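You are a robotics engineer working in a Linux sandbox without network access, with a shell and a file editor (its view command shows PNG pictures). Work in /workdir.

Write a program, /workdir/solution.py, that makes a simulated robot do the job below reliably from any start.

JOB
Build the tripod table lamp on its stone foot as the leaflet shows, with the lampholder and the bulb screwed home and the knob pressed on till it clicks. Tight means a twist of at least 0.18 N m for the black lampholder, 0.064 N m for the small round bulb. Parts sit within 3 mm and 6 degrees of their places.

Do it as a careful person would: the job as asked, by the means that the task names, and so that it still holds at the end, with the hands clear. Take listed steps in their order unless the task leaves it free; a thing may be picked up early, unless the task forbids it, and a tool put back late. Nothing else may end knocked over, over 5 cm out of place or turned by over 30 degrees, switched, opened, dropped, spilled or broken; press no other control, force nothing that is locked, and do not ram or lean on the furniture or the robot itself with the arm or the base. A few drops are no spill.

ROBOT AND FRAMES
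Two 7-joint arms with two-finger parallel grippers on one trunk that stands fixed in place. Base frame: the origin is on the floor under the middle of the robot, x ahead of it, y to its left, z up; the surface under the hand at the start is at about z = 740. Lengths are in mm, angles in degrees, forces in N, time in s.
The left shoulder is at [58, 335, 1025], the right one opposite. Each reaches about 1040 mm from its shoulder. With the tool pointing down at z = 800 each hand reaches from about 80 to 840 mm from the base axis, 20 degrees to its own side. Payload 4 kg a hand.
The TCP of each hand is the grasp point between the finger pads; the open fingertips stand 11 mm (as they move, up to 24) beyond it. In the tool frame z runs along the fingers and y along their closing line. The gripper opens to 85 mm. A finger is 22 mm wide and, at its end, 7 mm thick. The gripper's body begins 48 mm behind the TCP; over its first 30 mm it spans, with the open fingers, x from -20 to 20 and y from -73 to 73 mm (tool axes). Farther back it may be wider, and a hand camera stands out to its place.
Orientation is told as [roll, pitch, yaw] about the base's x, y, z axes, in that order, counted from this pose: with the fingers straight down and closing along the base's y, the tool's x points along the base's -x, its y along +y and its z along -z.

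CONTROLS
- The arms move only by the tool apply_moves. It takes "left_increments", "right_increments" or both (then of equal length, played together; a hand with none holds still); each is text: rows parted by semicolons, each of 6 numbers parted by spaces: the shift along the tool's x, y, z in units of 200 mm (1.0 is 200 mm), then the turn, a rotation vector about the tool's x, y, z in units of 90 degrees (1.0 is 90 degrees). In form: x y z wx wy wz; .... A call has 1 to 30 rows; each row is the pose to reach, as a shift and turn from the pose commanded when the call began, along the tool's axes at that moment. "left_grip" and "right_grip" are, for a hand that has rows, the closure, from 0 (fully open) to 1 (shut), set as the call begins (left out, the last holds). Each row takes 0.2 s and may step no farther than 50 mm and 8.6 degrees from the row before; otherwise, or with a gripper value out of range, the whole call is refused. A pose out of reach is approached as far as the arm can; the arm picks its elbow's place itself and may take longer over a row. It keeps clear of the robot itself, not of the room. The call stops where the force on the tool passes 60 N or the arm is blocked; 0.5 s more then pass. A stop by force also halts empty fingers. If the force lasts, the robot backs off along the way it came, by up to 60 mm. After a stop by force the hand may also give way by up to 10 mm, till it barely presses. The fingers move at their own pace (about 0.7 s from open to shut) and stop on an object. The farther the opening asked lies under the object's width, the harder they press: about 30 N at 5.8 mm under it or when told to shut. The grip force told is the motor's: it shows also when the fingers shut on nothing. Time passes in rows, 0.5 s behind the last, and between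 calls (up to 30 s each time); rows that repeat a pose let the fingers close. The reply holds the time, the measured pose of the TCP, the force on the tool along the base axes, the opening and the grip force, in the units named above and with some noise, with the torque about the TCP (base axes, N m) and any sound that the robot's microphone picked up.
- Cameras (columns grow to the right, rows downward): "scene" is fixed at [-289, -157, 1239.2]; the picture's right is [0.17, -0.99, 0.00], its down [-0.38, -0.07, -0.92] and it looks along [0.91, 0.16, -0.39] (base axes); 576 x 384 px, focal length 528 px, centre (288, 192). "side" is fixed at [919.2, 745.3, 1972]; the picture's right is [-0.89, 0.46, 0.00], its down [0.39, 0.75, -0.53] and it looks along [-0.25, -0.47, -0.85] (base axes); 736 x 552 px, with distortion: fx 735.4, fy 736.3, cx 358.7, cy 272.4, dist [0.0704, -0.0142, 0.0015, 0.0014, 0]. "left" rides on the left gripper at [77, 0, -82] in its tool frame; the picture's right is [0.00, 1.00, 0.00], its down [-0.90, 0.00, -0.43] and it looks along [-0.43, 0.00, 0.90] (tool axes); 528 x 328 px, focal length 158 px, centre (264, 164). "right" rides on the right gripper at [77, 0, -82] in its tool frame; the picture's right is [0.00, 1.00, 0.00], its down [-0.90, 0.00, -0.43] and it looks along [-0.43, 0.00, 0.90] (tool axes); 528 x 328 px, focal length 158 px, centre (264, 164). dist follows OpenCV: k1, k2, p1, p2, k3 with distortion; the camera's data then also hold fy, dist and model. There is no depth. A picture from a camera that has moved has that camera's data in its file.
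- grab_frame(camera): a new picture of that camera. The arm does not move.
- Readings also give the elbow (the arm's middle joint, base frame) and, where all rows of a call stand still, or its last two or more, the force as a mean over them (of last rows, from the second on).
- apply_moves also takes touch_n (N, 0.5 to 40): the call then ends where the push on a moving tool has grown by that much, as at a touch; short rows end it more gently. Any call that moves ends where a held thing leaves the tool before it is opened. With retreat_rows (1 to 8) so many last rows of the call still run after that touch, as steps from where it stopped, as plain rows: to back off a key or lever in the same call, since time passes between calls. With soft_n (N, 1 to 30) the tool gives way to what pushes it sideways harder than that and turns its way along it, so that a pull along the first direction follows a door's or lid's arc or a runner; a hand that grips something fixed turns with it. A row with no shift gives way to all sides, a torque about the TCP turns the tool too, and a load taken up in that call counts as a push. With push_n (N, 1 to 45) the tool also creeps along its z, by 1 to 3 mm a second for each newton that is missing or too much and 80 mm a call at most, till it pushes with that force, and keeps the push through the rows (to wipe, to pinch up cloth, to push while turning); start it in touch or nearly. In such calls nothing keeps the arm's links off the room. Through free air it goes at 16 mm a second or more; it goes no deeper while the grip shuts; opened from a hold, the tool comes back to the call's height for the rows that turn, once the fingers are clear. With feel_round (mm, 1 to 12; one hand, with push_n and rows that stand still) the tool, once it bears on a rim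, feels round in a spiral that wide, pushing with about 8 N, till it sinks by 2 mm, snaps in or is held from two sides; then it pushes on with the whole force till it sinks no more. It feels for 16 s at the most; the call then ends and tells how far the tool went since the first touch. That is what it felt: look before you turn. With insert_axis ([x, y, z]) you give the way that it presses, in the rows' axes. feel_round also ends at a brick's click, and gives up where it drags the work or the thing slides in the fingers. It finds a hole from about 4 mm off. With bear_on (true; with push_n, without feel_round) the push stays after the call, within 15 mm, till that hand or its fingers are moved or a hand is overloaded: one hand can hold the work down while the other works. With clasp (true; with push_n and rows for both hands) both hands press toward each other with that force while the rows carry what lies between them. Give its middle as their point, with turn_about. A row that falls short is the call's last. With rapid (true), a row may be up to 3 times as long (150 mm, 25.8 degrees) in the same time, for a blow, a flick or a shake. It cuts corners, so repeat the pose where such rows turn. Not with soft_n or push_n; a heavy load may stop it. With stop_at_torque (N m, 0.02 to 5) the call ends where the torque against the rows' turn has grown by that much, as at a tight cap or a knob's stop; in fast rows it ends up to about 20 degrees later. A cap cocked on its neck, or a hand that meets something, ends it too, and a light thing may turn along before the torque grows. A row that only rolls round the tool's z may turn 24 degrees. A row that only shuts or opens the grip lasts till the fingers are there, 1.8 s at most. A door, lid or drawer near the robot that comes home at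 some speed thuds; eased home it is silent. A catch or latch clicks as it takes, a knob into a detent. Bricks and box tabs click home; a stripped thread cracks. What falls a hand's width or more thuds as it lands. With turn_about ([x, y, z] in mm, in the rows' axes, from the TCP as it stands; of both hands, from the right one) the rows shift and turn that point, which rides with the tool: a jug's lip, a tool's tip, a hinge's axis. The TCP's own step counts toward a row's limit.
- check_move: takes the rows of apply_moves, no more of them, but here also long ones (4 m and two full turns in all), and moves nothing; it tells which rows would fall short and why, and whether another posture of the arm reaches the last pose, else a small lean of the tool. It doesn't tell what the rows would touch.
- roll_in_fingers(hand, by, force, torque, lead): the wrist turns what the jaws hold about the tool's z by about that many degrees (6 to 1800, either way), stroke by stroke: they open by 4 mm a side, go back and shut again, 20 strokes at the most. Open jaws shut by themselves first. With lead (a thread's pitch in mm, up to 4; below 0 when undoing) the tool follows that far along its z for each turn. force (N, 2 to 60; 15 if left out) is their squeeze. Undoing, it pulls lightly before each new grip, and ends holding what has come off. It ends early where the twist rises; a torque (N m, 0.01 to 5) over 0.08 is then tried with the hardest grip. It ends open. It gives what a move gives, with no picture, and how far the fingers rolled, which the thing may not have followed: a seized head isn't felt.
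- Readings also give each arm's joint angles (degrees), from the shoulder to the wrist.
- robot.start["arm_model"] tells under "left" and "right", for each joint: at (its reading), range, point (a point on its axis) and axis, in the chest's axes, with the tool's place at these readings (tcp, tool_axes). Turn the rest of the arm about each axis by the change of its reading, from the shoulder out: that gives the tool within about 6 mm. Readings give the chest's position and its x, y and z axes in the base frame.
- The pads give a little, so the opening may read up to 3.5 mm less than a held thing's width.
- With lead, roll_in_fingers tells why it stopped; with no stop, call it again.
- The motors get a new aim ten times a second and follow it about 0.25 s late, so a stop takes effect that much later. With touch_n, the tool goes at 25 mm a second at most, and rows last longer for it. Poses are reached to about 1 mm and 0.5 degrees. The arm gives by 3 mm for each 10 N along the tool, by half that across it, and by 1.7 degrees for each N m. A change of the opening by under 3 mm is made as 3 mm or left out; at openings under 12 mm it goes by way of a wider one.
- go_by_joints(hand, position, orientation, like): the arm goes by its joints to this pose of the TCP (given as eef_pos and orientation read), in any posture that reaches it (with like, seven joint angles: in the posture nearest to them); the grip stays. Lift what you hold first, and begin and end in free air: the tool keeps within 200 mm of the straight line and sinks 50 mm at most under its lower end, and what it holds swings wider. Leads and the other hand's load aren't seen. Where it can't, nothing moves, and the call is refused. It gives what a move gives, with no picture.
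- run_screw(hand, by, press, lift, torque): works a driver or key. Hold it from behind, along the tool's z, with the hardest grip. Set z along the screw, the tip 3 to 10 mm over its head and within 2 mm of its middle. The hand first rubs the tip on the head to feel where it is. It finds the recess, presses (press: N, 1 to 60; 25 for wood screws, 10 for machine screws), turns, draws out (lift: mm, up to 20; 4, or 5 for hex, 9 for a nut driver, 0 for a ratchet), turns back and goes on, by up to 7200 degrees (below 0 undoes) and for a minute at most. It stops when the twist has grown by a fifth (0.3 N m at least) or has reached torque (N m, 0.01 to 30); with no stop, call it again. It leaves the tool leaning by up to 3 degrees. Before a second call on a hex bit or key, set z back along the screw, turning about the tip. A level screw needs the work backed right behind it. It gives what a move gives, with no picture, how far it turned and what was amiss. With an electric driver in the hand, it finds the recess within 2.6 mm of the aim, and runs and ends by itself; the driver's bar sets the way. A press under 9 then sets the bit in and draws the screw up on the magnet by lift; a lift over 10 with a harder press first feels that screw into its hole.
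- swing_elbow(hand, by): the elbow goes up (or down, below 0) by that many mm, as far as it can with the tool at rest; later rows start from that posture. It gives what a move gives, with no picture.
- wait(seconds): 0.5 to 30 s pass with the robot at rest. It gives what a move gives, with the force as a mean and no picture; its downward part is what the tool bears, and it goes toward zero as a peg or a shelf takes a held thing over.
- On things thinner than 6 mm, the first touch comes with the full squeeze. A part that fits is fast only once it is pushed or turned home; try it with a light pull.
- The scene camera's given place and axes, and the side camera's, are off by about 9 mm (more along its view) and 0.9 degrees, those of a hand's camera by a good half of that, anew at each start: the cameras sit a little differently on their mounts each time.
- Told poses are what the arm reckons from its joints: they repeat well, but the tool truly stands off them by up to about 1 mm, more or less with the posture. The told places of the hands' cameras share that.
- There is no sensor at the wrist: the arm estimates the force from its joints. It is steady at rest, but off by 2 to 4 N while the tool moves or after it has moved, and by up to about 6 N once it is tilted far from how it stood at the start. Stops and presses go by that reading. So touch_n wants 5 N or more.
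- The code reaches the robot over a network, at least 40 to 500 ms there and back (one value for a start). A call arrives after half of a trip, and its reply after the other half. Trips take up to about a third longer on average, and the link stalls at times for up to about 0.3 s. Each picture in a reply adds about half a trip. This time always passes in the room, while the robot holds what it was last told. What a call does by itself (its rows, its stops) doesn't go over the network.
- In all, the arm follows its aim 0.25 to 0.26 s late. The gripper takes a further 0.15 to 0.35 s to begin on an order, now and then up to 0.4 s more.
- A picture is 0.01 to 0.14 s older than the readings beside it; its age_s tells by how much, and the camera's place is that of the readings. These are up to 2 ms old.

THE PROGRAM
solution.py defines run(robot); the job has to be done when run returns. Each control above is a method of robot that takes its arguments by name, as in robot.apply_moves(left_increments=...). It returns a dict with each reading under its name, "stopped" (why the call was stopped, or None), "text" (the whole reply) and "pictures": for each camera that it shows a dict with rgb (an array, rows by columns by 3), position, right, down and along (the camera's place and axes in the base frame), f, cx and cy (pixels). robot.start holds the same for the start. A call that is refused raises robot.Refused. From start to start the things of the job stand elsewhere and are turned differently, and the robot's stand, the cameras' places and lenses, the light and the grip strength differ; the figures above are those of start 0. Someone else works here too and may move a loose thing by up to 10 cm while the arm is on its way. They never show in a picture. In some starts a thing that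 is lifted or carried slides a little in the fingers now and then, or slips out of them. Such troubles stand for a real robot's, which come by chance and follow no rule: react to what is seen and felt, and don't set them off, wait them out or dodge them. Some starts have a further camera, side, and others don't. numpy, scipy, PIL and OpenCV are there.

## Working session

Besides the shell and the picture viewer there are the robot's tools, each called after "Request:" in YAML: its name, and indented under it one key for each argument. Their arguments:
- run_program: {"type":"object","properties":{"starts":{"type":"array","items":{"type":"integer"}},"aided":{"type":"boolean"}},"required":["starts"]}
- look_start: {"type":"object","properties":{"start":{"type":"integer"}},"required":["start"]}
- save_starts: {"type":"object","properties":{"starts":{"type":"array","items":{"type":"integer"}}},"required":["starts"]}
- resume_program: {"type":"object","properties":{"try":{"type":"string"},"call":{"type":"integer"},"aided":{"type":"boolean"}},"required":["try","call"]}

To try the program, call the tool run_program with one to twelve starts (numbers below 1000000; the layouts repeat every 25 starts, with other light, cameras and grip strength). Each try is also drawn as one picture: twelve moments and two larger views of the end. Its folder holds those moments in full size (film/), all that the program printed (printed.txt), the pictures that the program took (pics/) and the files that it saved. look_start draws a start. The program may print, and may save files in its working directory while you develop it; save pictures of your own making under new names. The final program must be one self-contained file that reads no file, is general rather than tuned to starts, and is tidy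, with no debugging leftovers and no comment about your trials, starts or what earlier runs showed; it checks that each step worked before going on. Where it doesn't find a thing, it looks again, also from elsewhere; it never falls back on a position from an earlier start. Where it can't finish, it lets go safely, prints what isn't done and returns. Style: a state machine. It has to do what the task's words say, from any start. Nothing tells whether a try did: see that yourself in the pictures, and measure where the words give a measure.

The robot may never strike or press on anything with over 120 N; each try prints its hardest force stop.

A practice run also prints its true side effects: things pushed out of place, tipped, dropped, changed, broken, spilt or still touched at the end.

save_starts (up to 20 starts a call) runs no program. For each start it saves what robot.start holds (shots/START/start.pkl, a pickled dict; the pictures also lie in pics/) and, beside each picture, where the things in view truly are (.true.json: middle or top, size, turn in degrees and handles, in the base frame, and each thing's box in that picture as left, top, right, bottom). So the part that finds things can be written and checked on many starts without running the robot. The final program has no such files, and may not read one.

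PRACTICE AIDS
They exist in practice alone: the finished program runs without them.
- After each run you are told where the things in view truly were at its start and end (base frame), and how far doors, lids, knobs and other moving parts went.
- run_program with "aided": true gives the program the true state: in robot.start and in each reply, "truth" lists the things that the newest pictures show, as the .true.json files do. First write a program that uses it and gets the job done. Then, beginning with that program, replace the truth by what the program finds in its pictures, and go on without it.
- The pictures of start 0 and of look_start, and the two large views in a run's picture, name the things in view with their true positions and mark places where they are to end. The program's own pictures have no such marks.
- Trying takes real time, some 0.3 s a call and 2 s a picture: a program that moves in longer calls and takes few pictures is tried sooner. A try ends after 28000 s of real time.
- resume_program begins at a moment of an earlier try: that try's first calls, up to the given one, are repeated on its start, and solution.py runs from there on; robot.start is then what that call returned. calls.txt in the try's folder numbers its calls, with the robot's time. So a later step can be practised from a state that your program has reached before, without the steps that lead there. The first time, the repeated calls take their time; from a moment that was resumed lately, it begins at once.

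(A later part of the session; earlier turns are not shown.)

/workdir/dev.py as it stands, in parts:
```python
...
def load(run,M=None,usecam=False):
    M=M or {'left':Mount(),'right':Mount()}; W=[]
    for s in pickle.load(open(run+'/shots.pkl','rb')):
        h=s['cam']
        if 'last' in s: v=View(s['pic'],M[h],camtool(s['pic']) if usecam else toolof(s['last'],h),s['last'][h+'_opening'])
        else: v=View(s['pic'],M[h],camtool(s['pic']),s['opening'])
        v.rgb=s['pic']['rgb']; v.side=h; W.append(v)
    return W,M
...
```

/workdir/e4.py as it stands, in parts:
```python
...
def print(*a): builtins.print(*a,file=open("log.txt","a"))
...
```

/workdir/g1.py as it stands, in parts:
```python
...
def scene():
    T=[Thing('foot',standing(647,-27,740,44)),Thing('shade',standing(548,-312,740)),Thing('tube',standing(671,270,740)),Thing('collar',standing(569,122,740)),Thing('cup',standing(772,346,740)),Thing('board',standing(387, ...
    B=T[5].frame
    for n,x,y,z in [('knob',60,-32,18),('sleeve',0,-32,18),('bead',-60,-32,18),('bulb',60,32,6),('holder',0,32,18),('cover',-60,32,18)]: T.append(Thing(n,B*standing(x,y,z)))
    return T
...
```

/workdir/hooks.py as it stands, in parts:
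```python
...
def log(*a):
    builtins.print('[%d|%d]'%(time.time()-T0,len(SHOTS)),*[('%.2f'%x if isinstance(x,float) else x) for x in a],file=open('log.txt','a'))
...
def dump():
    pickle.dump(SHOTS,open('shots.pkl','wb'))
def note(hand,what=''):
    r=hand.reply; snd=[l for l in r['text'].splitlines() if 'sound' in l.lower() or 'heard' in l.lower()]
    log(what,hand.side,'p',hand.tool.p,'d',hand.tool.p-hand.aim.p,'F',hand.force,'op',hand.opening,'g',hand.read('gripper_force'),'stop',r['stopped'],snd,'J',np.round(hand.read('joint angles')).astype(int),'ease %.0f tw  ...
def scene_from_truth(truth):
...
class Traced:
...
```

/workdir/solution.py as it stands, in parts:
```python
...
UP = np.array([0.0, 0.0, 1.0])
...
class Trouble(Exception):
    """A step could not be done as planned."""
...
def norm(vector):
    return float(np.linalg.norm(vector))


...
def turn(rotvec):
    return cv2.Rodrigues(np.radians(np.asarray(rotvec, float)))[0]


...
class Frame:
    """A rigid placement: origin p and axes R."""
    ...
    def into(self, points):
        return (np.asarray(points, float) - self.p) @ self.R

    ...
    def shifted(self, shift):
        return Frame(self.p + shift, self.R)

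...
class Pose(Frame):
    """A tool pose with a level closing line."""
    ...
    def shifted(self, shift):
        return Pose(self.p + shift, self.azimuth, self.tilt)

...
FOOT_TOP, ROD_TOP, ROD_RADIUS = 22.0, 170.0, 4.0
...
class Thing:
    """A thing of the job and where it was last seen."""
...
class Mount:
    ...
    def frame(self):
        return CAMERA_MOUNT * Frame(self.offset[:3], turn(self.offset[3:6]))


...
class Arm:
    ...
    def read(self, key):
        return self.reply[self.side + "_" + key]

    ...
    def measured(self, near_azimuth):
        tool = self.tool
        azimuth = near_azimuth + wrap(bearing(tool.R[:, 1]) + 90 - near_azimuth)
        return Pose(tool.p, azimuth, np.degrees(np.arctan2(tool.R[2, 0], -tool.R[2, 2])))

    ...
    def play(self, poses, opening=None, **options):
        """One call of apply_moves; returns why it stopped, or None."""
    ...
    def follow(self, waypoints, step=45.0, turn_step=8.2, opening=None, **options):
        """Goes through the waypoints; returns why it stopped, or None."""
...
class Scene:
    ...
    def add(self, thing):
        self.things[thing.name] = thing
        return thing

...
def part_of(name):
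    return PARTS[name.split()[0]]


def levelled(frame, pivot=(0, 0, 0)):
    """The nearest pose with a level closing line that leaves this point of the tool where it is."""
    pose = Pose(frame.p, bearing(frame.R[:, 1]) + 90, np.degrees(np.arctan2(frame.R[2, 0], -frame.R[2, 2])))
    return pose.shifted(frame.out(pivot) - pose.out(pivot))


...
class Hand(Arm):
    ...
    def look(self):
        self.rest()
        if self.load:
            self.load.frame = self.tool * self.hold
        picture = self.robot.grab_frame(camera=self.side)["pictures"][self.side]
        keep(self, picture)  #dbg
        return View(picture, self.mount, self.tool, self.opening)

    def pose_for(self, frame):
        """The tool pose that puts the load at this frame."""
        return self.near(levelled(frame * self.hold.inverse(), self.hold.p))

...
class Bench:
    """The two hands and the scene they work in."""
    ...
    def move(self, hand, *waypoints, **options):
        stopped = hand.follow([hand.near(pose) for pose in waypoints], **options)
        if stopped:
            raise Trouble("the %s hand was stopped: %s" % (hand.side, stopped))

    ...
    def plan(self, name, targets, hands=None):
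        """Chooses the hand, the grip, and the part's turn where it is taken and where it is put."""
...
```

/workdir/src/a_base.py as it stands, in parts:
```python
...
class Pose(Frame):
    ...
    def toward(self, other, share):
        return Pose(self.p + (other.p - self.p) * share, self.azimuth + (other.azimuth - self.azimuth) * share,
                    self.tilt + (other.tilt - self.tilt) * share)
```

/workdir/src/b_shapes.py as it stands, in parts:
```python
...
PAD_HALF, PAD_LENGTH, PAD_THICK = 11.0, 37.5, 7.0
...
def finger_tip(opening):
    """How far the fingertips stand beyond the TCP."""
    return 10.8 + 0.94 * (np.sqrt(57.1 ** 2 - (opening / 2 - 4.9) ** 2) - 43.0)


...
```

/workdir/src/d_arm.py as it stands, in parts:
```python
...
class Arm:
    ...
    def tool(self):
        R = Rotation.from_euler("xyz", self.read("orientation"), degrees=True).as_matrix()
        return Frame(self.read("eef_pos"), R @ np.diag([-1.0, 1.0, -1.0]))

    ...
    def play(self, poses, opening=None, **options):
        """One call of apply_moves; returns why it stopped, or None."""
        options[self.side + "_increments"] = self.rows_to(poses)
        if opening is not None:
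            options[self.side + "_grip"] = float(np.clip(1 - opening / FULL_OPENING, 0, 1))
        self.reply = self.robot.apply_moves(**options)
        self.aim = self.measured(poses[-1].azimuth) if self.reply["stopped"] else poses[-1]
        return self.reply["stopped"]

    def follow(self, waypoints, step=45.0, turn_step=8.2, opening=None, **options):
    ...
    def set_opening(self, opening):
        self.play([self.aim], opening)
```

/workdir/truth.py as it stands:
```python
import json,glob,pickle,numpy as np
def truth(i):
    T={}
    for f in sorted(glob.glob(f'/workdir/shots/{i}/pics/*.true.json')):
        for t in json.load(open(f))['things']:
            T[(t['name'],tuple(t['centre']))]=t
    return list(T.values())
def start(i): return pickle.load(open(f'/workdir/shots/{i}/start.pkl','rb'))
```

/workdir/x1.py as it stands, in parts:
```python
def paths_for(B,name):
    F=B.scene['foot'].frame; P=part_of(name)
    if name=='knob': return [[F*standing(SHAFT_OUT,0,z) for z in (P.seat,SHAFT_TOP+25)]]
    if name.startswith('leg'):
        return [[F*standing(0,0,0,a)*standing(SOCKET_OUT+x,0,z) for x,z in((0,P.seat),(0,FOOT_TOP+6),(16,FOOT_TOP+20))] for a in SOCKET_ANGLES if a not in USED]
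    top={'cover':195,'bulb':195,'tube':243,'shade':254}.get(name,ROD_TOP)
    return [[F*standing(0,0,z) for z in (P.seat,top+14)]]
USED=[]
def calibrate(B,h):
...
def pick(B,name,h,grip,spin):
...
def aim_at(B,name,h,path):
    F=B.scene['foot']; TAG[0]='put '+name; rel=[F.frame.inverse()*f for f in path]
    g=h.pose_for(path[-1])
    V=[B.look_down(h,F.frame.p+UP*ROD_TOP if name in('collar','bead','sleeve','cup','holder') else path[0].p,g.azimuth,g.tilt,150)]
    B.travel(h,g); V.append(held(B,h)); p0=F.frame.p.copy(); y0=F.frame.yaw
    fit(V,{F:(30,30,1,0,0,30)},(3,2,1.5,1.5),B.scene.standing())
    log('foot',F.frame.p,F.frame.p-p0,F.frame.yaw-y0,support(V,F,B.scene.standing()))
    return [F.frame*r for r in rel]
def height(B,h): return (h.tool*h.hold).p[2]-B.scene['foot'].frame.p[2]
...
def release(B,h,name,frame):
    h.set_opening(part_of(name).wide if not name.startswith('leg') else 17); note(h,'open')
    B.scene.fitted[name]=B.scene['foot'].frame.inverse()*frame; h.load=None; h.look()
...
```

View /workdir/start0/pics/000_scene.png

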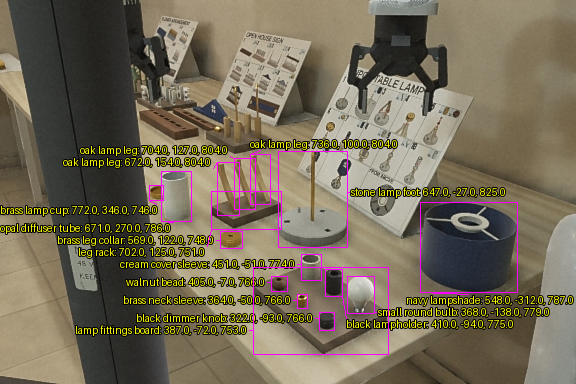

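View /workdir/start0/pics/000_side.png

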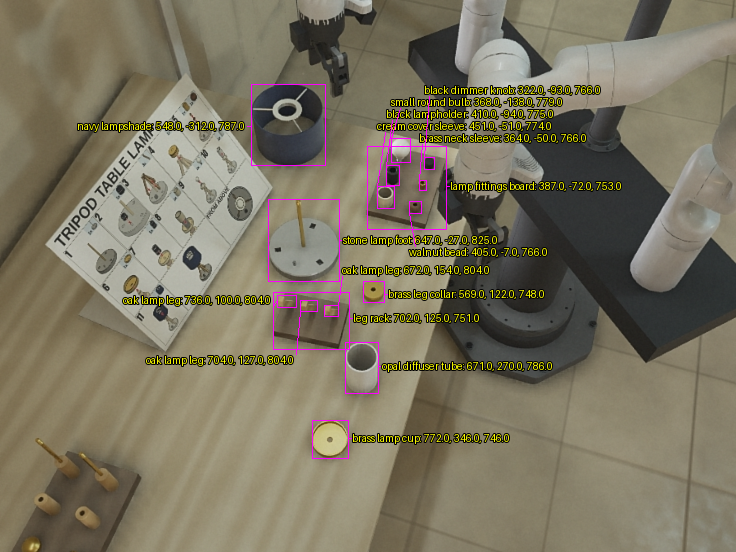

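```bash
cd /workdir; cat >> hooks.py <<'EOF'

def checkpoint(B,name,extra=None):
    d=dict(n=B.robot.n,things={k:(t.frame.p,t.frame.R) for k,t in B.scene.things.items()},fitted={k:(f.p,f.R) for k,f in B.scene.fitted.items()},
       hands=[dict(aim=(h.aim.p,h.aim.azimuth,h.aim.tilt),mount=(h.mount.offset,h.mount.known),load=h.load and h.load.name,hold=h.hold and (h.hold.p,h.hold.R)) for h in B.hands],busy=[h.side for h in B.busy],extra=extra)
    pickle.dump(d,open('ck_%s.pkl'%name.replace(' ','_'),'wb')); log('checkpoint',name,'call',B.robot.n); dump()
def restore(B,d):
    for k,(p,R) in d['things'].items(): B.scene.add(Thing(k,Frame(p,R)))
    B.scene.fitted={k:Frame(*f) for k,f in d['fitted'].items()}
    for h,s in zip(B.hands,d['hands']):
        h.aim=Pose(*s['aim']); h.mount.offset,h.mount.known=s['mount']; h.load=s['load'] and B.scene[s['load']]; h.hold=s['hold'] and Frame(*s['hold'])
    B.busy=[h for h in B.hands if h.side in d['busy']]; B.robot.n=d['n']
    return d['extra']
EOF
cat > build.py <<'EOF'
import glob,sys,re,base64,pickle
final='final' in sys.argv
extra=[a for a in sys.argv[1:] if a.endswith('.py')]
src=''.join(open(f).read() for f in sorted(glob.glob('/workdir/src/*.py')))
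if final:
    src=''.join(l for l in src.splitlines(True) if not l.rstrip().endswith('#dbg'))
else:
    src+='\n'+open('/workdir/hooks.py').read()
    ck=[a for a in sys.argv[1:] if a.endswith('.pkl')]
    src+='\nCK=%s\n'%('pickle.loads(%r)'%open(ck[0],'rb').read() if ck else None)
    if ck: print('resume at call',pickle.load(open(ck[0],'rb'))['n'])
    for e in extra: src+='\n'+open(e).read()
compile(src,'s','exec')
open('/workdir/solution.py','w').write(src)
print(len(src.splitlines()),'lines')
EOF
cat > x3.py <<'EOF'
def sync(h):
    p=h.measured(h.aim.azimuth); e=Rotation.from_matrix(p.R@np.diag([-1.,1,-1])).as_euler('xyz',degrees=True)
    h.reply=h.robot.go_by_joints(hand=h.side,position=[float(x) for x in p.p],orientation=[float(x) for x in e],like=h.read('joint angles')); h.aim=p; note(h,'sync')
def carried(h): return h.tool*h.hold
SEARCH=[(0,0),(1,0),(-1,0),(0,1),(0,-1),(1,1),(-1,-1),(1,-1),(-1,1),(2,0),(-2,0),(0,2),(0,-2)]
def insert(B,h,entry,deep=5,pitch=0.9):
    for dx,dy in SEARCH:
        spot=entry*Frame((dx*pitch,dy*pitch,0)); bias=np.zeros(3)
        for z in (10,6,3):
            goal=spot.shifted(UP*z); B.move(h,h.pose_for(goal).shifted(bias),step=3); e=goal.p-carried(h).p; bias+=e
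        f0=h.force
        s=h.follow([h.pose_for(spot.shifted(-UP*deep)).shifted(bias)],step=1.0,touch_n=7)
        o=entry.into(carried(h).p); log('try',(dx,dy),'lasterr',e,'bias',bias,'at',o,'dF',h.force-f0,bool(s))
        if o[2]<-deep+1.5: return bias*[1,1,0]
        h.look()
        B.move(h,h.aim.shifted(UP*(12-o[2])),step=3)
    raise Trouble('no entry')
def down(B,h,z,touch=7,step=2.0):
    f0=h.force; s=h.follow([h.aim.shifted(UP*(z-height(B,h)))],step=step,touch_n=touch); note(h,'down %.1f dF %s off %s'%(height(B,h),h.force-f0,B.scene['foot'].frame.into(carried(h).p))); return s
def press(B,h,n,rows=4):
    h.play([h.aim]*rows,push_n=n,insert_axis=[float(x) for x in h.aim.R.T@-UP]); note(h,'press %.1f'%height(B,h)); h.aim=h.measured(h.aim.azimuth)
def leave(B,h,name,path,lift):
    f=carried(h); F=B.scene['foot'].frame
    release(B,h,name,path[0] if name.startswith('leg') or name=='knob' else Frame(np.r_[F.p[:2],f.p[2]],path[0].R))
    if name.startswith('leg'):
        B.move(h,h.aim.shifted(path[0].R[:,0]*4+UP*12),h.aim.shifted(path[0].R[:,0]*10+UP*45),step=8)
    else: B.move(h,h.aim.shifted(UP*lift),step=10)
    sync(h); h.look()
def step(B,name):
    h,grip,spin,path=B.plan(name,paths_for(B,name),[h for h in B.hands if h.mount.known]); g=levelled(grip); log('======== plan',name,h.side,g.p,g.azimuth,g.tilt,spin,path[0].yaw)
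    pick(B,name,h,grip,spin)
    path=aim_at(B,name,h,path); F=B.scene['foot'].frame; P=part_of(name)
    checkpoint(B,'over '+name,dict(used=USED,path=[(f.p,f.R) for f in path]))
    put(B,h,name,path)
def put(B,h,name,path):
    F=B.scene['foot'].frame; P=part_of(name); TAG[0]='put '+name
    def at(z): return path[0].shifted(UP*(F.p[2]+z-path[0].p[2]))
    if name=='knob':
        bias=np.zeros(3)
        for z in (46,41,37):
            B.move(h,h.pose_for(at(z)).shifted(bias),step=3); bias+=at(z).p-carried(h).p
        down(B,h,20); press(B,h,30,8); leave(B,h,name,path,40)
    elif name.startswith('leg'):
        USED.append(int(round((path[0].yaw-F.yaw)%360/60)*60))
        B.move(h,h.pose_for(path[2]),h.pose_for(at(FOOT_TOP+14)),step=10)
        insert(B,h,at(FOOT_TOP)*Frame((0,0,0),turn((0,1.0,0)))); down(B,h,P.seat-2); h.look(); leave(B,h,name,path,40)
    elif name in('collar','bead','sleeve','cup'):
        insert(B,h,at(ROD_TOP),deep=12 if name=='collar' else 7); h.look(); down(B,h,P.seat-12); h.look(); leave(B,h,name,path,max(30,190-P.seat))
def job(B,h):
    if CK is None:
        calibrate(B,h)
    for name in ['knob','leg 0','leg 1','leg 2','collar','bead','sleeve','cup']:
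        if name not in B.scene.fitted: step(B,name); checkpoint(B,name,dict(used=USED))
def run(robot):
    robot=Traced(robot); B=Bench(robot)
    if CK is None: B.scene=scene_from_truth(robot.start['truth'])
    else: USED[:]=restore(B,CK)['used']
    h=min(B.hands,key=lambda h:norm(h.shoulder-B.scene['foot'].frame.p))
    try: job(B,h)
    except Exception: log(traceback.format_exc())
    dump()
EOF
python3 build.py x1.py x3.py
python3 - <<'EOF'
import sys; sys.path.insert(0,'/workdir')
from truth import *
import numpy as np
for i in range(25):
    T=truth(i); d={}
    for t in T:
        k=next((k for k in('foot','rack','board','collar','cup','tube','shade') if k in t['name']),None)
        if k: c=t['centre']; d[k]=(int(np.hypot(c[0]-58,c[1]-335)),int(np.hypot(c[0]-58,c[1]+335)))
    print(i,{k:d.get(k) for k in('foot','rack','board','collar','cup','tube','shade')})
EOF
```

```text
1287 lines
0 {'foot': (691, 664), 'rack': (677, 791), 'board': (523, 421), 'collar': (553, 685), 'cup': (714, 986), 'tube': (616, 861), 'shade': (811, 490)}
1 {'foot': (869, 678), 'rack': (708, 692), 'board': (635, 360), 'collar': (784, 850), 'cup': (682, 596), 'tube': (675, 798), 'shade': (859, 489)}
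2 {'foot': (714, 632), 'rack': (684, 781), 'board': (597, 372), 'collar': (575, 567), 'cup': (736, 910), 'tube': (805, 783), 'shade': (780, 483)}
3 {'foot': (396, 822), 'rack': (426, 955), 'board': (259, 576), 'collar': (231, 737), 'cup': (303, 923), 'tube': (546, 1091), 'shade': (444, 682)}
4 {'foot': (746, 641), 'rack': None, 'board': (664, 394), 'collar': (635, 602), 'cup': (618, 686), 'tube': (882, 693), 'shade': (940, 603)}
5 {'foot': (752, 617), 'rack': (592, 636), 'board': (541, 354), 'collar': (752, 800), 'cup': (591, 794), 'tube': (595, 512), 'shade': (781, 467)}
6 {'foot': (423, 796), 'rack': (270, 790), 'board': (290, 560), 'collar': (230, 683), 'cup': (416, 956), 'tube': (428, 1030), 'shade': (532, 653)}
7 {'foot': (385, 815), 'rack': (315, 918), 'board': (312, 563), 'collar': (531, 1061), 'cup': (223, 778), 'tube': (538, 996), 'shade': (481, 691)}
8 {'foot': (763, 676), 'rack': (634, 774), 'board': (533, 463), 'collar': (575, 612), 'cup': (667, 881), 'tube': (851, 880), 'shade': (823, 528)}
9 {'foot': (752, 614), 'rack': (584, 656), 'board': (537, 344), 'collar': (846, 808), 'cup': (598, 830), 'tube': (762, 821), 'shade': (742, 414)}
10 {'foot': (436, 817), 'rack': (322, 901), 'board': None, 'collar': (491, 975), 'cup': (475, 1067), 'tube': (222, 751), 'shade': (437, 654)}
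11 {'foot': (439, 825), 'rack': (274, 805), 'board': (286, 575), 'collar': (487, 987), 'cup': (478, 1049), 'tube': (378, 984), 'shade': (562, 717)}
12 {'foot': (753, 685), 'rack': None, 'board': (561, 395), 'collar': (802, 807), 'cup': (601, 681), 'tube': (768, 942), 'shade': (748, 489)}
13 {'foot': (740, 642), 'rack': (636, 766), 'board': (533, 457), 'collar': (613, 663), 'cup': (721, 948), 'tube': (825, 812), 'shade': (777, 495)}
14 {'foot': (458, 925), 'rack': (291, 873), 'board': (282, 591), 'collar': (206, 731), 'cup': (367, 986), 'tube': (543, 1078), 'shade': (501, 693)}
15 {'foot': (804, 738), 'rack': (654, 783), 'board': (548, 476), 'collar': (896, 879), 'cup': (730, 917), 'tube': (609, 655), 'shade': (753, 507)}
16 {'foot': (657, 690), 'rack': (539, 817), 'board': (442, 483), 'collar': (630, 567), 'cup': (667, 857), 'tube': (712, 989), 'shade': (622, 440)}
17 {'foot': (705, 682), 'rack': (724, 859), 'board': (483, 544), 'collar': (633, 881), 'cup': (924, 1029), 'tube': (529, 749), 'shade': (762, 516)}
18 {'foot': (676, 706), 'rack': (659, 861), 'board': (478, 472), 'collar': (492, 686), 'cup': (798, 1004), 'tube': (782, 892), 'shade': (689, 490)}
19 {'foot': (407, 798), 'rack': (249, 798), 'board': (282, 524), 'collar': (466, 920), 'cup': (344, 961), 'tube': (520, 1089), 'shade': (468, 653)}
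20 {'foot': (638, 651), 'rack': (624, 779), 'board': (526, 417), 'collar': (647, 515), 'cup': (783, 810), 'tube': (493, 723), 'shade': (825, 572)}
21 {'foot': (366, 767), 'rack': (323, 868), 'board': (343, 503), 'collar': (219, 723), 'cup': (405, 1007), 'tube': (478, 999), 'shade': (622, 729)}
22 {'foot': (719, 671), 'rack': (588, 785), 'board': (497, 466), 'collar': (731, 834), 'cup': (731, 949), 'tube': (549, 663), 'shade': (683, 465)}
23 {'foot': (683, 546), 'rack': (618, 700), 'board': (597, 309), 'collar': (553, 493), 'cup': (754, 889), 'tube': (827, 774), 'shade': (774, 416)}
24 {'foot': (808, 582), 'rack': (648, 683), 'board': (658, 411), 'collar': (657, 559), 'cup': (782, 757), 'tube': (806, 900), 'shade': (1020, 611)}
```

Request:
run_program:
  starts: [9,3]
  aided: true

```text
start 9: the program ran to its end; ended at 98 s after 61 calls; force stops 0; side effects: none; picture: runs/015_start9/film.png
truly, at the start (base frame, mm): stone lamp foot middle [641.0, -141.0, 825.0], turned 95.0 degrees; oak lamp leg middle [563.0, 107.0, 804.0], turned -157.0 degrees; oak lamp leg middle [579.0, 69.0, 804.0], turned -157.0 degrees; oak lamp leg middle [595.0, 30.0, 804.0], turned -157.0 degrees; brass leg collar middle [813.0, -47.0, 748.0], turned 53.0 degrees; walnut bead middle [350.0, -61.0, 766.0], turned -133.0 degrees; brass neck sleeve middle [309.0, -105.0, 766.0], turned -133.0 degrees; brass lamp cup middle [650.0, 247.0, 746.0], turned 12.0 degrees; cream cover sleeve middle [397.0, -104.0, 774.0], turned -133.0 degrees; opal diffuser tube middle [773.0, 69.0, 786.0], turned 82.0 degrees; navy lampshade middle [469.0, -283.0, 787.0], turned -24.0 degrees; black lampholder middle [356.0, -148.0, 775.0], turned -133.0 degrees; small round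 bulb middle [315.0, -192.0, 779.0], turned -133.0 degrees; black dimmer knob middle [268.0, -149.0, 766.0], turned -133.0 degrees; leg rack middle [577.0, 67.0, 751.0], turned -157.0 degrees; lamp fittings board middle [332.0, -127.0, 753.0], turned -133.0 degrees
truly, at the end (base frame, mm): stone lamp foot middle [641.0, -141.0, 825.0], turned 95.0 degrees; oak lamp leg middle [563.0, 107.0, 804.0], turned -157.0 degrees; oak lamp leg middle [579.0, 69.0, 804.0], turned -157.0 degrees; oak lamp leg middle [595.0, 30.0, 804.0], turned -157.0 degrees; brass leg collar middle [813.0, -47.0, 748.0], turned 53.0 degrees; walnut bead middle [350.0, -61.0, 766.0], turned -133.0 degrees; brass neck sleeve middle [309.0, -105.0, 766.0], turned -133.0 degrees; brass lamp cup middle [650.0, 247.0, 746.0], turned 12.0 degrees; cream cover sleeve middle [397.0, -104.0, 774.0], turned -133.0 degrees; opal diffuser tube middle [773.0, 69.0, 786.0], turned 82.0 degrees; navy lampshade middle [469.0, -283.0, 787.0], turned -24.0 degrees; black lampholder middle [356.0, -148.0, 775.0], turned -133.0 degrees; small round bulb middle [315.0, -192.0, 779.0], turned -133.0 degrees; black dimmer knob middle [688.0, -137.0, 771.0], turned 35.0 degrees; lamp leaflet middle [880.0, -275.0, 873.0], turned -149.0 degrees; leg rack middle [577.0, 67.0, 751.0], turned -157.0 degrees

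start 3: the program ran to its end; ended at 101 s after 68 calls; force stops 0; side effects: none; picture: runs/015_start3/film.png
truly, at the start (base frame, mm): stone lamp foot middle [451.0, 387.0, 825.0], turned -169.0 degrees; oak lamp leg middle [388.0, 536.0, 804.0], turned -72.0 degrees; oak lamp leg middle [428.0, 549.0, 804.0], turned -72.0 degrees; oak lamp leg middle [469.0, 561.0, 804.0], turned -72.0 degrees; brass leg collar middle [287.0, 366.0, 748.0], turned 141.0 degrees; walnut bead middle [255.0, 262.0, 766.0], turned -98.0 degrees; brass neck sleeve middle [246.0, 203.0, 766.0], turned -98.0 degrees; brass lamp cup middle [252.0, 568.0, 746.0], turned -142.0 degrees; cream cover sleeve middle [319.0, 253.0, 774.0], turned -98.0 degrees; opal diffuser tube middle [492.0, 667.0, 786.0], turned -20.0 degrees; navy lampshade middle [481.0, 200.0, 787.0], turned -102.0 degrees; black lampholder middle [310.0, 193.0, 775.0], turned -98.0 degrees; small round bulb middle [301.0, 134.0, 779.0], turned -98.0 degrees; black dimmer knob middle [238.0, 143.0, 766.0], turned -98.0 degrees; leg rack middle [429.0, 546.0, 751.0], turned -72.0 degrees; lamp fittings board middle [278.0, 198.0, 753.0], turned -98.0 degrees
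truly, at the end (base frame, mm): stone lamp foot middle [451.0, 387.0, 825.0], turned -169.0 degrees; oak lamp leg middle [388.0, 536.0, 804.0], turned -72.0 degrees; oak lamp leg middle [428.0, 549.0, 804.0], turned -72.0 degrees; oak lamp leg middle [469.0, 561.0, 804.0], turned -72.0 degrees; brass leg collar middle [287.0, 366.0, 748.0], turned 141.0 degrees; walnut bead middle [255.0, 262.0, 766.0], turned -98.0 degrees; brass neck sleeve middle [246.0, 203.0, 766.0], turned -98.0 degrees; brass lamp cup middle [252.0, 568.0, 746.0], turned -142.0 degrees; cream cover sleeve middle [319.0, 253.0, 774.0], turned -98.0 degrees; opal diffuser tube middle [492.0, 667.0, 786.0], turned -20.0 degrees; navy lampshade middle [481.0, 200.0, 787.0], turned -102.0 degrees; black lampholder middle [310.0, 193.0, 775.0], turned -98.0 degrees; small round bulb middle [301.0, 134.0, 779.0], turned -98.0 degrees; black dimmer knob middle [442.0, 433.0, 772.0], turned 173.0 degrees; leg rack middle [429.0, 546.0, 751.0], turned -72.0 degrees; lamp leaflet middle [708.0, 356.0, 873.0], turned -94.0 degrees
```

```bash
cd /workdir; cat runs/015_start9/log.txt; cat runs/015_start3/log.txt | tail -32
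```

```text
[20|6] [-2.    5.03 11.65 -0.17 -0.12  0.26  0.09]
[21|6] mount right [-1.54  4.87 11.78 -0.24 -0.32  0.35 -0.12]
[21|6] foot [ 640.92 -140.81  740.22] 4.74 (0.9668426278708637, 345)
[21|6] collar [812.99 -47.48 740.41] 53.00 (0.9833333333333333, 180)
[21|6] bead [349.85 -61.01 757.69] -133.00 (0.9427134530734171, 113)
[21|6] sleeve [ 309.18 -105.02  757.15] -133.00 (0.8660714285714286, 112)
[21|6] cover [ 396.83 -104.49  757.6 ] -133.00 (0.9907407407407407, 216)
[21|6] tube [773.28  69.25 739.47] 82.00 (0.9435108052467814, 245)
[21|6] shade [ 469.75 -283.3   740.68] -24.00 (0.9179487179487179, 195)
[21|6] bulb [ 315.15 -192.71  745.9 ] -133.00 (0.993006993006993, 143)
[21|6] rack [576.93  67.12 740.28] -157.35 (0.903820181347075, 105)
[21|6] board [ 332.44 -126.76  739.7 ] -132.84 (0.956210791015625, 125)
[21|6] ======== plan knob right [-3.48  0.   29.78] 0.00 15.00 90.00 124.74
[25|8] knob seen [ 268.02 -148.63  757.89] [ 0.02  0.37 -0.11] [0. 0. 0.] (1.0, 39)
[26|8] at grip right p [ 266.1 -146.3  787.9] d [ 0.63 -0.04  0.23] F [ 0.2 -0.7  0.2] op 38.30 g 0.00 stop None [] J [  46   30  -16  137   55   28 -155] ease 35 tw -101
[30|10] shut right p [ 266.2 -146.2  788. ] d [0.73 0.06 0.33] F [ 0.1 -0.8  0.4] op 22.00 g 37.60 stop None [] J [  46   30  -16  137   55   28 -155] ease 35 tw -101
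[31|10] lifted right p [ 266.  -145.9  812.6] d [ 0.53  0.36 -0.07] F [-1.3 -1.4 -0.5] op 22.00 g 37.60 stop None [] J [  43   26  -20  136   48   32 -148] ease 43 tw -101
[32|11] held [ 0.13  0.06 -0.08] [ 0.01 -0.23  0.  ] (0.8461538461538461, 13)
[40|13] held [ 0.17  0.05 -0.19] [-0.  -1.7  0. ] (1.0, 13)
[40|13] foot [ 640.82 -141.24  739.53] [-0.1  -0.43 -0.69] -0.15 (0.9266411761545764, 193)
[40|13] checkpoint over knob call 52
[46|13] down 24.0 dF [ 2.2 -1.4  4.5] off [46.76  0.04 23.96] right p [ 689.  -140.   793.6] d [ 1.57 -0.01  3.83] F [ 3.4 -2.1  5.6] op 22.00 g 37.90 stop None [] J [ -4  77 -61  40  44  84  96] ease 38 tw 114
[48|13] press 18.3 right p [ 689.6 -139.7  787.9] d [ 2.17  0.29 -1.87] F [-4.  -5.2 28.9] op 22.00 g 37.60 stop None ['heard: snap'] J [ -4  77 -61  40  44  83  96] ease 38 tw 114
[50|13] open right p [ 689.5 -139.7  787.7] d [-0.1  0.  -0.2] F [ 1.1 -0.8 -1. ] op 38.00 g 0.00 stop None [] J [ -4  77 -60  40  44  83  96] ease 36 tw 114
[51|14] Traceback (most recent call last):
  File "solution.py", line 1285, in run
    try: job(B,h)
         ~~~^^^^^
  File "solution.py", line 1279, in job
    if name not in B.scene.fitted: step(B,name); checkpoint(B,name,dict(used=USED))
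                                   ~~~~^^^^^^^^
  File "solution.py", line 1260, in step
    put(B,h,name,path)
    ~~~^^^^^^^^^^^^^^^
  File "solution.py", line 1268, in put
    down(B,h,20); press(B,h,30,8); leave(B,h,name,path,40)
                                   ~~~~~^^^^^^^^^^^^^^^^^^
  File "solution.py", line 1253, in leave
    else: B.move(h,h.aim.shifted(UP*lift),step=10)
          ~~~~~~^^^^^^^^^^^^^^^^^^^^^^^^^^^^^^^^^^
  File "solution.py", line 1055, in move
    raise Trouble("the %s hand was stopped: %s" % (hand.side, stopped))
<run_path>.Trouble: the right hand was stopped: fell short

[22|6] ======== plan knob left [-3.48  0.   29.78] 0.00 15.00 150.00 -33.61
[28|8] knob seen [237.46 143.41 757.83] [-0.54  0.41 -0.17] [0. 0. 0.] (1.0, 40)
[28|8] at grip left p [235.8 140.8 787. ] d [ 0.48  0.14 -0.62] F [ 1.8 -3.   0.5] op 38.00 g 0.10 stop None [] J [  79   30   21  137   10   20 -121] ease 21 tw 116
[32|10] shut left p [235.8 140.6 787.2] d [ 0.48 -0.06 -0.42] F [ 1.8 -3.   0.6] op 21.50 g 38.10 stop None [] J [  79   30   21  137   10   20 -121] ease 21 tw 116
[33|10] lifted left p [235.5 141.2 812.1] d [ 0.18  0.54 -0.52] F [-0.2 -1.3  0.3] op 21.50 g 37.50 stop None [] J [  80   25   22  136   10   26 -121] ease 34 tw 116
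[34|11] held [-0.3  -0.05  0.62] [ 0.   -1.62 -0.  ] (0.888748733813946, 13)
[43|13] held [-0.15 -0.03  0.79] [-0.   -2.25 -0.  ] (1.0, 13)
[43|13] foot [450.16 387.54 738.74] [-0.24 -0.05 -0.56] -0.01 (0.8718695948609209, 226)
[43|13] checkpoint over knob call 59
[48|13] down 25.1 dF [ 1.8 -0.7  0.2] off [46.63 -0.01 25.09] left p [438.3 435.1 793.2] d [0. 0. 0.] F [ 0.  -1.9  0.8] op 21.50 g 37.90 stop stopped in row 9 (left hand): the force on the tool changed by as much as was asked; the commanded pose now lies on the row's line, as far along as the tool got [] J [-45  35 -26 124   8  15  50] ease 30 tw -58
[50|13] press 19.6 left p [439.3 434.9 787.7] d [ 1.  -0.2 -5.5] F [-4.9 -4.6 29.4] op 21.50 g 38.00 stop None [] J [-44  36 -26 124   8  14  50] ease 30 tw -58
[51|13] open left p [439.2 435.  788.1] d [-0.1  0.1  0.4] F [-0.4 -2.1  1.1] op 38.50 g 0.10 stop None [] J [-45  36 -26 125   8  14  50] ease 26 tw -59
[52|14] Traceback (most recent call last):
  File "solution.py", line 1285, in run
    try: job(B,h)
         ~~~^^^^^
  File "solution.py", line 1279, in job
    if name not in B.scene.fitted: step(B,name); checkpoint(B,name,dict(used=USED))
                                   ~~~~^^^^^^^^
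  File "solution.py", line 1260, in step
    put(B,h,name,path)
    ~~~^^^^^^^^^^^^^^^
  File "solution.py", line 1268, in put
    down(B,h,20); press(B,h,30,8); leave(B,h,name,path,40)
                                   ~~~~~^^^^^^^^^^^^^^^^^^
  File "solution.py", line 1253, in leave
    else: B.move(h,h.aim.shifted(UP*lift),step=10)
          ~~~~~~^^^^^^^^^^^^^^^^^^^^^^^^^^^^^^^^^^
  File "solution.py", line 1055, in move
    raise Trouble("the %s hand was stopped: %s" % (hand.side, stopped))
<run_path>.Trouble: the left hand was stopped: fell short
```

```bash
cd /workdir; tail -22 runs/015_start3/trace.txt | cut -c1-700; echo; tail -14 runs/015_start9/trace.txt | cut -c1-700
```

```text
      => t84.7 p[439.0, 434.7, 841.0] o[0.1, 14.9, 146.3] F[-0.8, -2.7, -0.6] T[0.16, -0.06, 0.28] op21.5 J[-49  29 -31 122   5  24  52]
57 apply_moves {'left_increments': '1 rows -> [ 0. -0.  0.  0.  0.  0.]'}
      => t85.5 p[438.8, 434.4, 840.8] o[0.1, 15.0, 146.3] F[-0.8, -2.7, -0.7] T[0.16, -0.06, 0.28] op21.5 J[-49  29 -31 122   5  24  52]
58 wait {'seconds': 0.5}
59 grab_frame #12
60 apply_moves {'left_increments': '10 rows -> [-7.16  0.17 26.25 -0.    0.    0.01]'}
      => t89.5 p[438.2, 434.6, 813.4] o[0.1, 14.9, 146.3] F[-1.1, -2.1, -0.3] T[-0.03, -0.11, 0.15] op21.5 J[-46  33 -28 123   7  19  51]
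61 apply_moves {'left_increments': '2 rows -> [-0.86 -0.02  4.21  0.    0.    0.  ]'}
      => t90.5 p[438.5, 434.1, 809.8] o[0.1, 15.0, 146.3] F[-1.0, -1.9, 0.4] T[0.07, -0.11, 0.2] op21.5 J[-46  33 -28 124   7  18  51]
62 apply_moves {'left_increments': '2 rows -> [-1.52 -0.27  4.46  0.    0.    0.  ]'}
      => t91.5 p[438.7, 434.5, 804.7] o[0.1, 14.9, 146.3] F[-1.8, -1.2, 0.6] T[0.0, -0.15, 0.19] op21.5 J[-46  34 -27 124   7  18  51]
63 apply_moves {'touch_n': 7, 'left_increments': '9 rows -> [-4.27  0.   16.04  0.    0.    0.  ]'}
      => t94.0 p[438.3, 435.1, 793.2] o[0.1, 14.9, 146.3] F[0.0, -1.9, 0.8] T[0.18, 0.03, 0.07] op21.5 J[-45  35 -26 124   8  15  50]
      !! stopped in row 9 (left hand): the force on the tool changed by as much as was asked; the commanded pose now lies on the row's line, as far along as the tool got
64 apply_moves {'push_n': 30, 'insert_axis': [-0.2571331588968644, -1.3877787807814457e-17, 0.9663759820047888], 'left_increments': '8 rows -> [0. 0. 0. 0. 0. 0.]'}
      => t96.2 p[439.3, 434.9, 787.7] o[-0.2, 15.2, 146.1] F[-4.9, -4.6, 29.4] T[0.18, 0.14, 0.27] op21.5 J[-44  36 -26 124   8  14  50]
65 apply_moves {'left_increments': '1 rows -> [0. 0. 0. 0. 0. 0.]', 'left_grip': 0.5529411764705883}
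      => t98.2 p[439.2, 435.0, 788.1] o[-0.2, 15.2, 146.1] F[-0.4, -2.1, 1.1] T[0.29, 0.05, 0.16] op38.5 J[-45  36 -26 125   8  14  50]
66 wait {'seconds': 0.5}
67 grab_frame #13
68 apply_moves {'left_increments': '4 rows -> [ 10.49   0.   -38.6    0.     0.     0.  ]'}
      => t100.9 p[438.5, 434.6, 815.6] o[0.1, 15.0, 146.3] F[1.6, -2.2, -0.2] T[0.15, 0.34, 0.0] op38.5 J[-47  32 -29 123   7  20  51]

      => t87.5 p[688.6, -140.7, 811.2] o[0.1, 15.0, -55.3] F[0.3, -1.4, 0.1] T[0.13, 0.02, -0.08] op22.0 J[ -4  76 -62  39  44  86  96]
55 apply_moves {'right_increments': '2 rows -> [-0.51  0.15  4.58  0.    0.    0.  ]'}
      => t88.6 p[688.4, -139.2, 806.0] o[0.0, 15.0, -55.3] F[1.2, -0.7, 1.1] T[0.0, 0.17, -0.03] op22.0 J[ -4  76 -62  40  44  85  96]
56 apply_moves {'touch_n': 7, 'right_increments': '9 rows -> [-4.23  0.   15.8   0.    0.    0.  ]'}
      => t91.0 p[689.0, -140.0, 793.6] o[0.3, 15.0, -55.3] F[3.4, -2.1, 5.6] T[0.05, 0.29, -0.05] op22.0 J[ -4  77 -61  40  44  84  96]
57 apply_moves {'push_n': 30, 'insert_axis': [-0.25882235531139464, 0.0, 0.9659249393151945], 'right_increments': '8 rows -> [0. 0. 0. 0. 0. 0.]'}
      => t93.2 p[689.6, -139.7, 787.9] o[0.4, 15.0, -55.2] F[-4.0, -5.2, 28.9] T[-0.01, 0.46, -0.01] op22.0 J[ -4  77 -61  40  44  83  96]
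      !! heard: snap
58 apply_moves {'right_increments': '1 rows -> [0. 0. 0. 0. 0. 0.]', 'right_grip': 0.5529411764705883}
      => t95.3 p[689.5, -139.7, 787.7] o[0.3, 15.0, -55.2] F[1.1, -0.8, -1.0] T[0.21, 0.18, -0.03] op38.0 J[ -4  77 -60  40  44  83  96]
59 wait {'seconds': 0.5}
60 grab_frame #13
61 apply_moves {'right_increments': '4 rows -> [ 10.35   0.   -38.64   0.     0.     0.  ]'}
      => t98.1 p[688.0, -138.9, 806.6] o[0.1, 15.0, -55.3] F[0.2, -0.7, -0.3] T[-0.05, 0.0, 0.03] op38.0 J[ -4  76 -60  40  43  85  96]
```

```bash
cd /workdir; grep -h '!!' runs/01*/trace.txt | sed 's/row [0-9]*/row N/; s/[0-9.]\+ mm/X mm/g; s/left\|right/S/g' | sort | uniq -c | sort -rn | cut -c1-420 | head -20
python3 - <<'EOF'
s=open('src/d_arm.py').read()
s=s.replace('''        self.aim = self.measured(poses[-1].azimuth) if self.reply["stopped"] else poses[-1]
        return self.reply["stopped"]
''','''        stopped = self.reply["stopped"]
        if not stopped:
            self.aim = poses[-1]
        elif "row's line" in stopped:
            line = poses[-1].p - self.aim.p
            self.aim = self.aim.toward(poses[-1], (self.tool.p - self.aim.p) @ line / max(line @ line, 1e-6))
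        else:
            self.aim = self.measured(poses[-1].azimuth)
        return stopped
''')
open('src/d_arm.py','w').write(s)
s=open('x3.py').read()
s=s.replace('''        down(B,h,20); press(B,h,30,8); leave(B,h,name,path,40)
''','''        down(B,h,21); g=h.aim; leave(B,h,name,path,30)
        h.set_opening(0); edge=np.array([-PAD_HALF+2,0,finger_tip(0)]); top=path[0].p+UP*16
        over=Pose(top-g.R@edge,g.azimuth,g.tilt)
        B.move(h,over.shifted(UP*14),over.shifted(UP*5),step=5); note(h,'over knob')
        h.follow([over.shifted(-UP*6)],step=1,touch_n=6); note(h,'touch %.1f'%(h.tool.p[2]-over.p[2]))
        h.follow([over.shifted(-UP*40)],step=1.5,touch_n=38); note(h,'pressed %.1f'%(h.tool.p[2]-over.p[2]))
        B.move(h,over.shifted(UP*5),step=5)
        h.follow([over.shifted(-UP*6)],step=1,touch_n=6); note(h,'touch %.1f'%(h.tool.p[2]-over.p[2]))
        B.move(h,over.shifted(UP*25),step=8); h.look()
''')
open('x3.py','w').write(s)
EOF
python3 build.py x1.py x3.py
```

```text
     14       !! stopped in row N (S hand): the force on the tool changed by as much as was asked; the commanded pose now lies on the row's line, as far along as the tool got
      2       !! heard: snap
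      1       !! the S tool went since the first touch: [3.2, -3.2, -8.9] | stopped in row N (S hand): it sank and bears again, or is held from two sides; the commanded pose is now the measured one
      1       !! the S tool went since the first touch: [3.2, -10.1, -0.8]
      1       !! the S tool went since the first touch: [-3.7, 1.2, -0.2]
      1       !! the S tool went since the first touch: [-1.5, -2.7, -0.1]
      1       !! the S tool went since the first touch: [-0.2, -0.1, -13.2] | stopped in row N (S hand): it sank and bears again, or is held from two sides; the commanded pose is now the measured one
      1       !! the S tool went since the first touch: [-0.1, -0.5, -13.5] | stopped in row N (S hand): it sank and bears again, or is held from two sides; the commanded pose is now the measured one
      1       !! S hand out of reach, approached as far as the arm can: row N (row 7: joint 4 at its end (1 is at the shoulder); short by X mm and 0.0 degrees)
1302 lines
```

Request:
run_program:
  starts: [9,3]
  aided: true

```text
start 9: the program ran to its end; ended at 459 s after 370 calls; force stops 0; side effects: none; picture: runs/016_start9/film.png
truly, at the start (base frame, mm): stone lamp foot middle [641.0, -141.0, 825.0], turned 95.0 degrees; oak lamp leg middle [563.0, 107.0, 804.0], turned -157.0 degrees; oak lamp leg middle [579.0, 69.0, 804.0], turned -157.0 degrees; oak lamp leg middle [595.0, 30.0, 804.0], turned -157.0 degrees; brass leg collar middle [813.0, -47.0, 748.0], turned 53.0 degrees; walnut bead middle [350.0, -61.0, 766.0], turned -133.0 degrees; brass neck sleeve middle [309.0, -105.0, 766.0], turned -133.0 degrees; brass lamp cup middle [650.0, 247.0, 746.0], turned 12.0 degrees; cream cover sleeve middle [397.0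, -104.0, 774.0], turned -133.0 degrees; opal diffuser tube middle [773.0, 69.0, 786.0], turned 82.0 degrees; navy lampshade middle [469.0, -283.0, 787.0], turned -24.0 degrees; black lampholder middle [356.0, -148.0, 775.0], turned -133.0 degrees; small round bulb middle [315.0, -192.0, 779.0], turned -133.0 degrees; black dimmer knob middle [268.0, -149.0, 766.0], turned -133.0 degrees; leg rack middle [577.0, 67.0, 751.0], turned -157.0 degrees; lamp fittings board middle [332.0, -127.0, 753.0], turned -133.0 degrees
truly, at the end (base frame, mm): stone lamp foot middle [641.0, -141.0, 825.0], turned 95.0 degrees; oak lamp leg middle [610.0, -143.0, 805.0], turned -175.0 degrees; oak lamp leg middle [658.0, -166.0, 805.0], turned -55.0 degrees; oak lamp leg middle [654.0, -113.0, 805.0], turned 65.0 degrees; brass leg collar middle [641.0, -140.0, 858.0], turned 49.0 degrees; walnut bead middle [640.0, -140.0, 874.0], turned -86.0 degrees; brass neck sleeve middle [641.0, -140.0, 889.0], turned -71.0 degrees; brass lamp cup middle [641.0, -140.0, 904.0], turned -13.0 degrees; cream cover sleeve middle [397.0, -104.0, 774.0], turned -133.0 degrees; opal diffuser tube middle [773.0, 69.0, 786.0], turned 82.0 degrees; navy lampshade middle [469.0, -283.0, 787.0], turned -24.0 degrees; black lampholder middle [356.0, -148.0, 775.0], turned -133.0 degrees; small round bulb middle [315.0, -192.0, 779.0], turned -133.0 degrees; black dimmer knob middle [688.0, -137.0, 771.0], turned 35.0 degrees; leg rack middle [576.0, 67.0, 751.0], turned -157.0 degrees; lamp leaflet middle [880.0, -275.0, 873.0], turned -149.0 degrees

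start 3: the program ran to its end; ended at 357 s after 291 calls; force stops 0; side effects: tl leg2 is still touched; picture: runs/016_start3/film.png
truly, at the start (base frame, mm): stone lamp foot middle [451.0, 387.0, 825.0], turned -169.0 degrees; oak lamp leg middle [388.0, 536.0, 804.0], turned -72.0 degrees; oak lamp leg middle [428.0, 549.0, 804.0], turned -72.0 degrees; oak lamp leg middle [469.0, 561.0, 804.0], turned -72.0 degrees; brass leg collar middle [287.0, 366.0, 748.0], turned 141.0 degrees; walnut bead middle [255.0, 262.0, 766.0], turned -98.0 degrees; brass neck sleeve middle [246.0, 203.0, 766.0], turned -98.0 degrees; brass lamp cup middle [252.0, 568.0, 746.0], turned -142.0 degrees; cream cover sleeve middle [319.0, 253.0, 774.0], turned -98.0 degrees; opal diffuser tube middle [492.0, 667.0, 786.0], turned -20.0 degrees; navy lampshade middle [481.0, 200.0, 787.0], turned -102.0 degrees; black lampholder middle [310.0, 193.0, 775.0], turned -98.0 degrees; small round bulb middle [301.0, 134.0, 779.0], turned -98.0 degrees; black dimmer knob middle [238.0, 143.0, 766.0], turned -98.0 degrees; leg rack middle [429.0, 546.0, 751.0], turned -72.0 degrees; lamp fittings board middle [278.0, 198.0, 753.0], turned -98.0 degrees
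truly, at the end (base frame, mm): stone lamp foot middle [451.0, 388.0, 825.0], turned -169.0 degrees; oak lamp leg middle [466.0, 401.0, 823.0], turned -139.0 degrees; oak lamp leg middle [457.0, 358.0, 805.0], turned -79.0 degrees; oak lamp leg middle [419.0, 400.0, 830.0], turned 163.0 degrees; brass leg collar middle [287.0, 366.0, 748.0], turned 141.0 degrees; walnut bead middle [255.0, 262.0, 766.0], turned -98.0 degrees; brass neck sleeve middle [246.0, 203.0, 766.0], turned -98.0 degrees; brass lamp cup middle [252.0, 568.0, 746.0], turned -142.0 degrees; cream cover sleeve middle [319.0, 253.0, 774.0], turned -98.0 degrees; opal diffuser tube middle [492.0, 667.0, 786.0], turned -20.0 degrees; navy lampshade middle [481.0, 200.0, 787.0], turned -102.0 degrees; black lampholder middle [310.0, 193.0, 775.0], turned -98.0 degrees; small round bulb middle [301.0, 134.0, 779.0], turned -98.0 degrees; black dimmer knob middle [442.0, 434.0, 771.0], turned 175.0 degrees; leg rack middle [429.0, 546.0, 751.0], turned -73.0 degrees; lamp fittings board middle [278.0, 198.0, 753.0], turned -98.0 degrees
```

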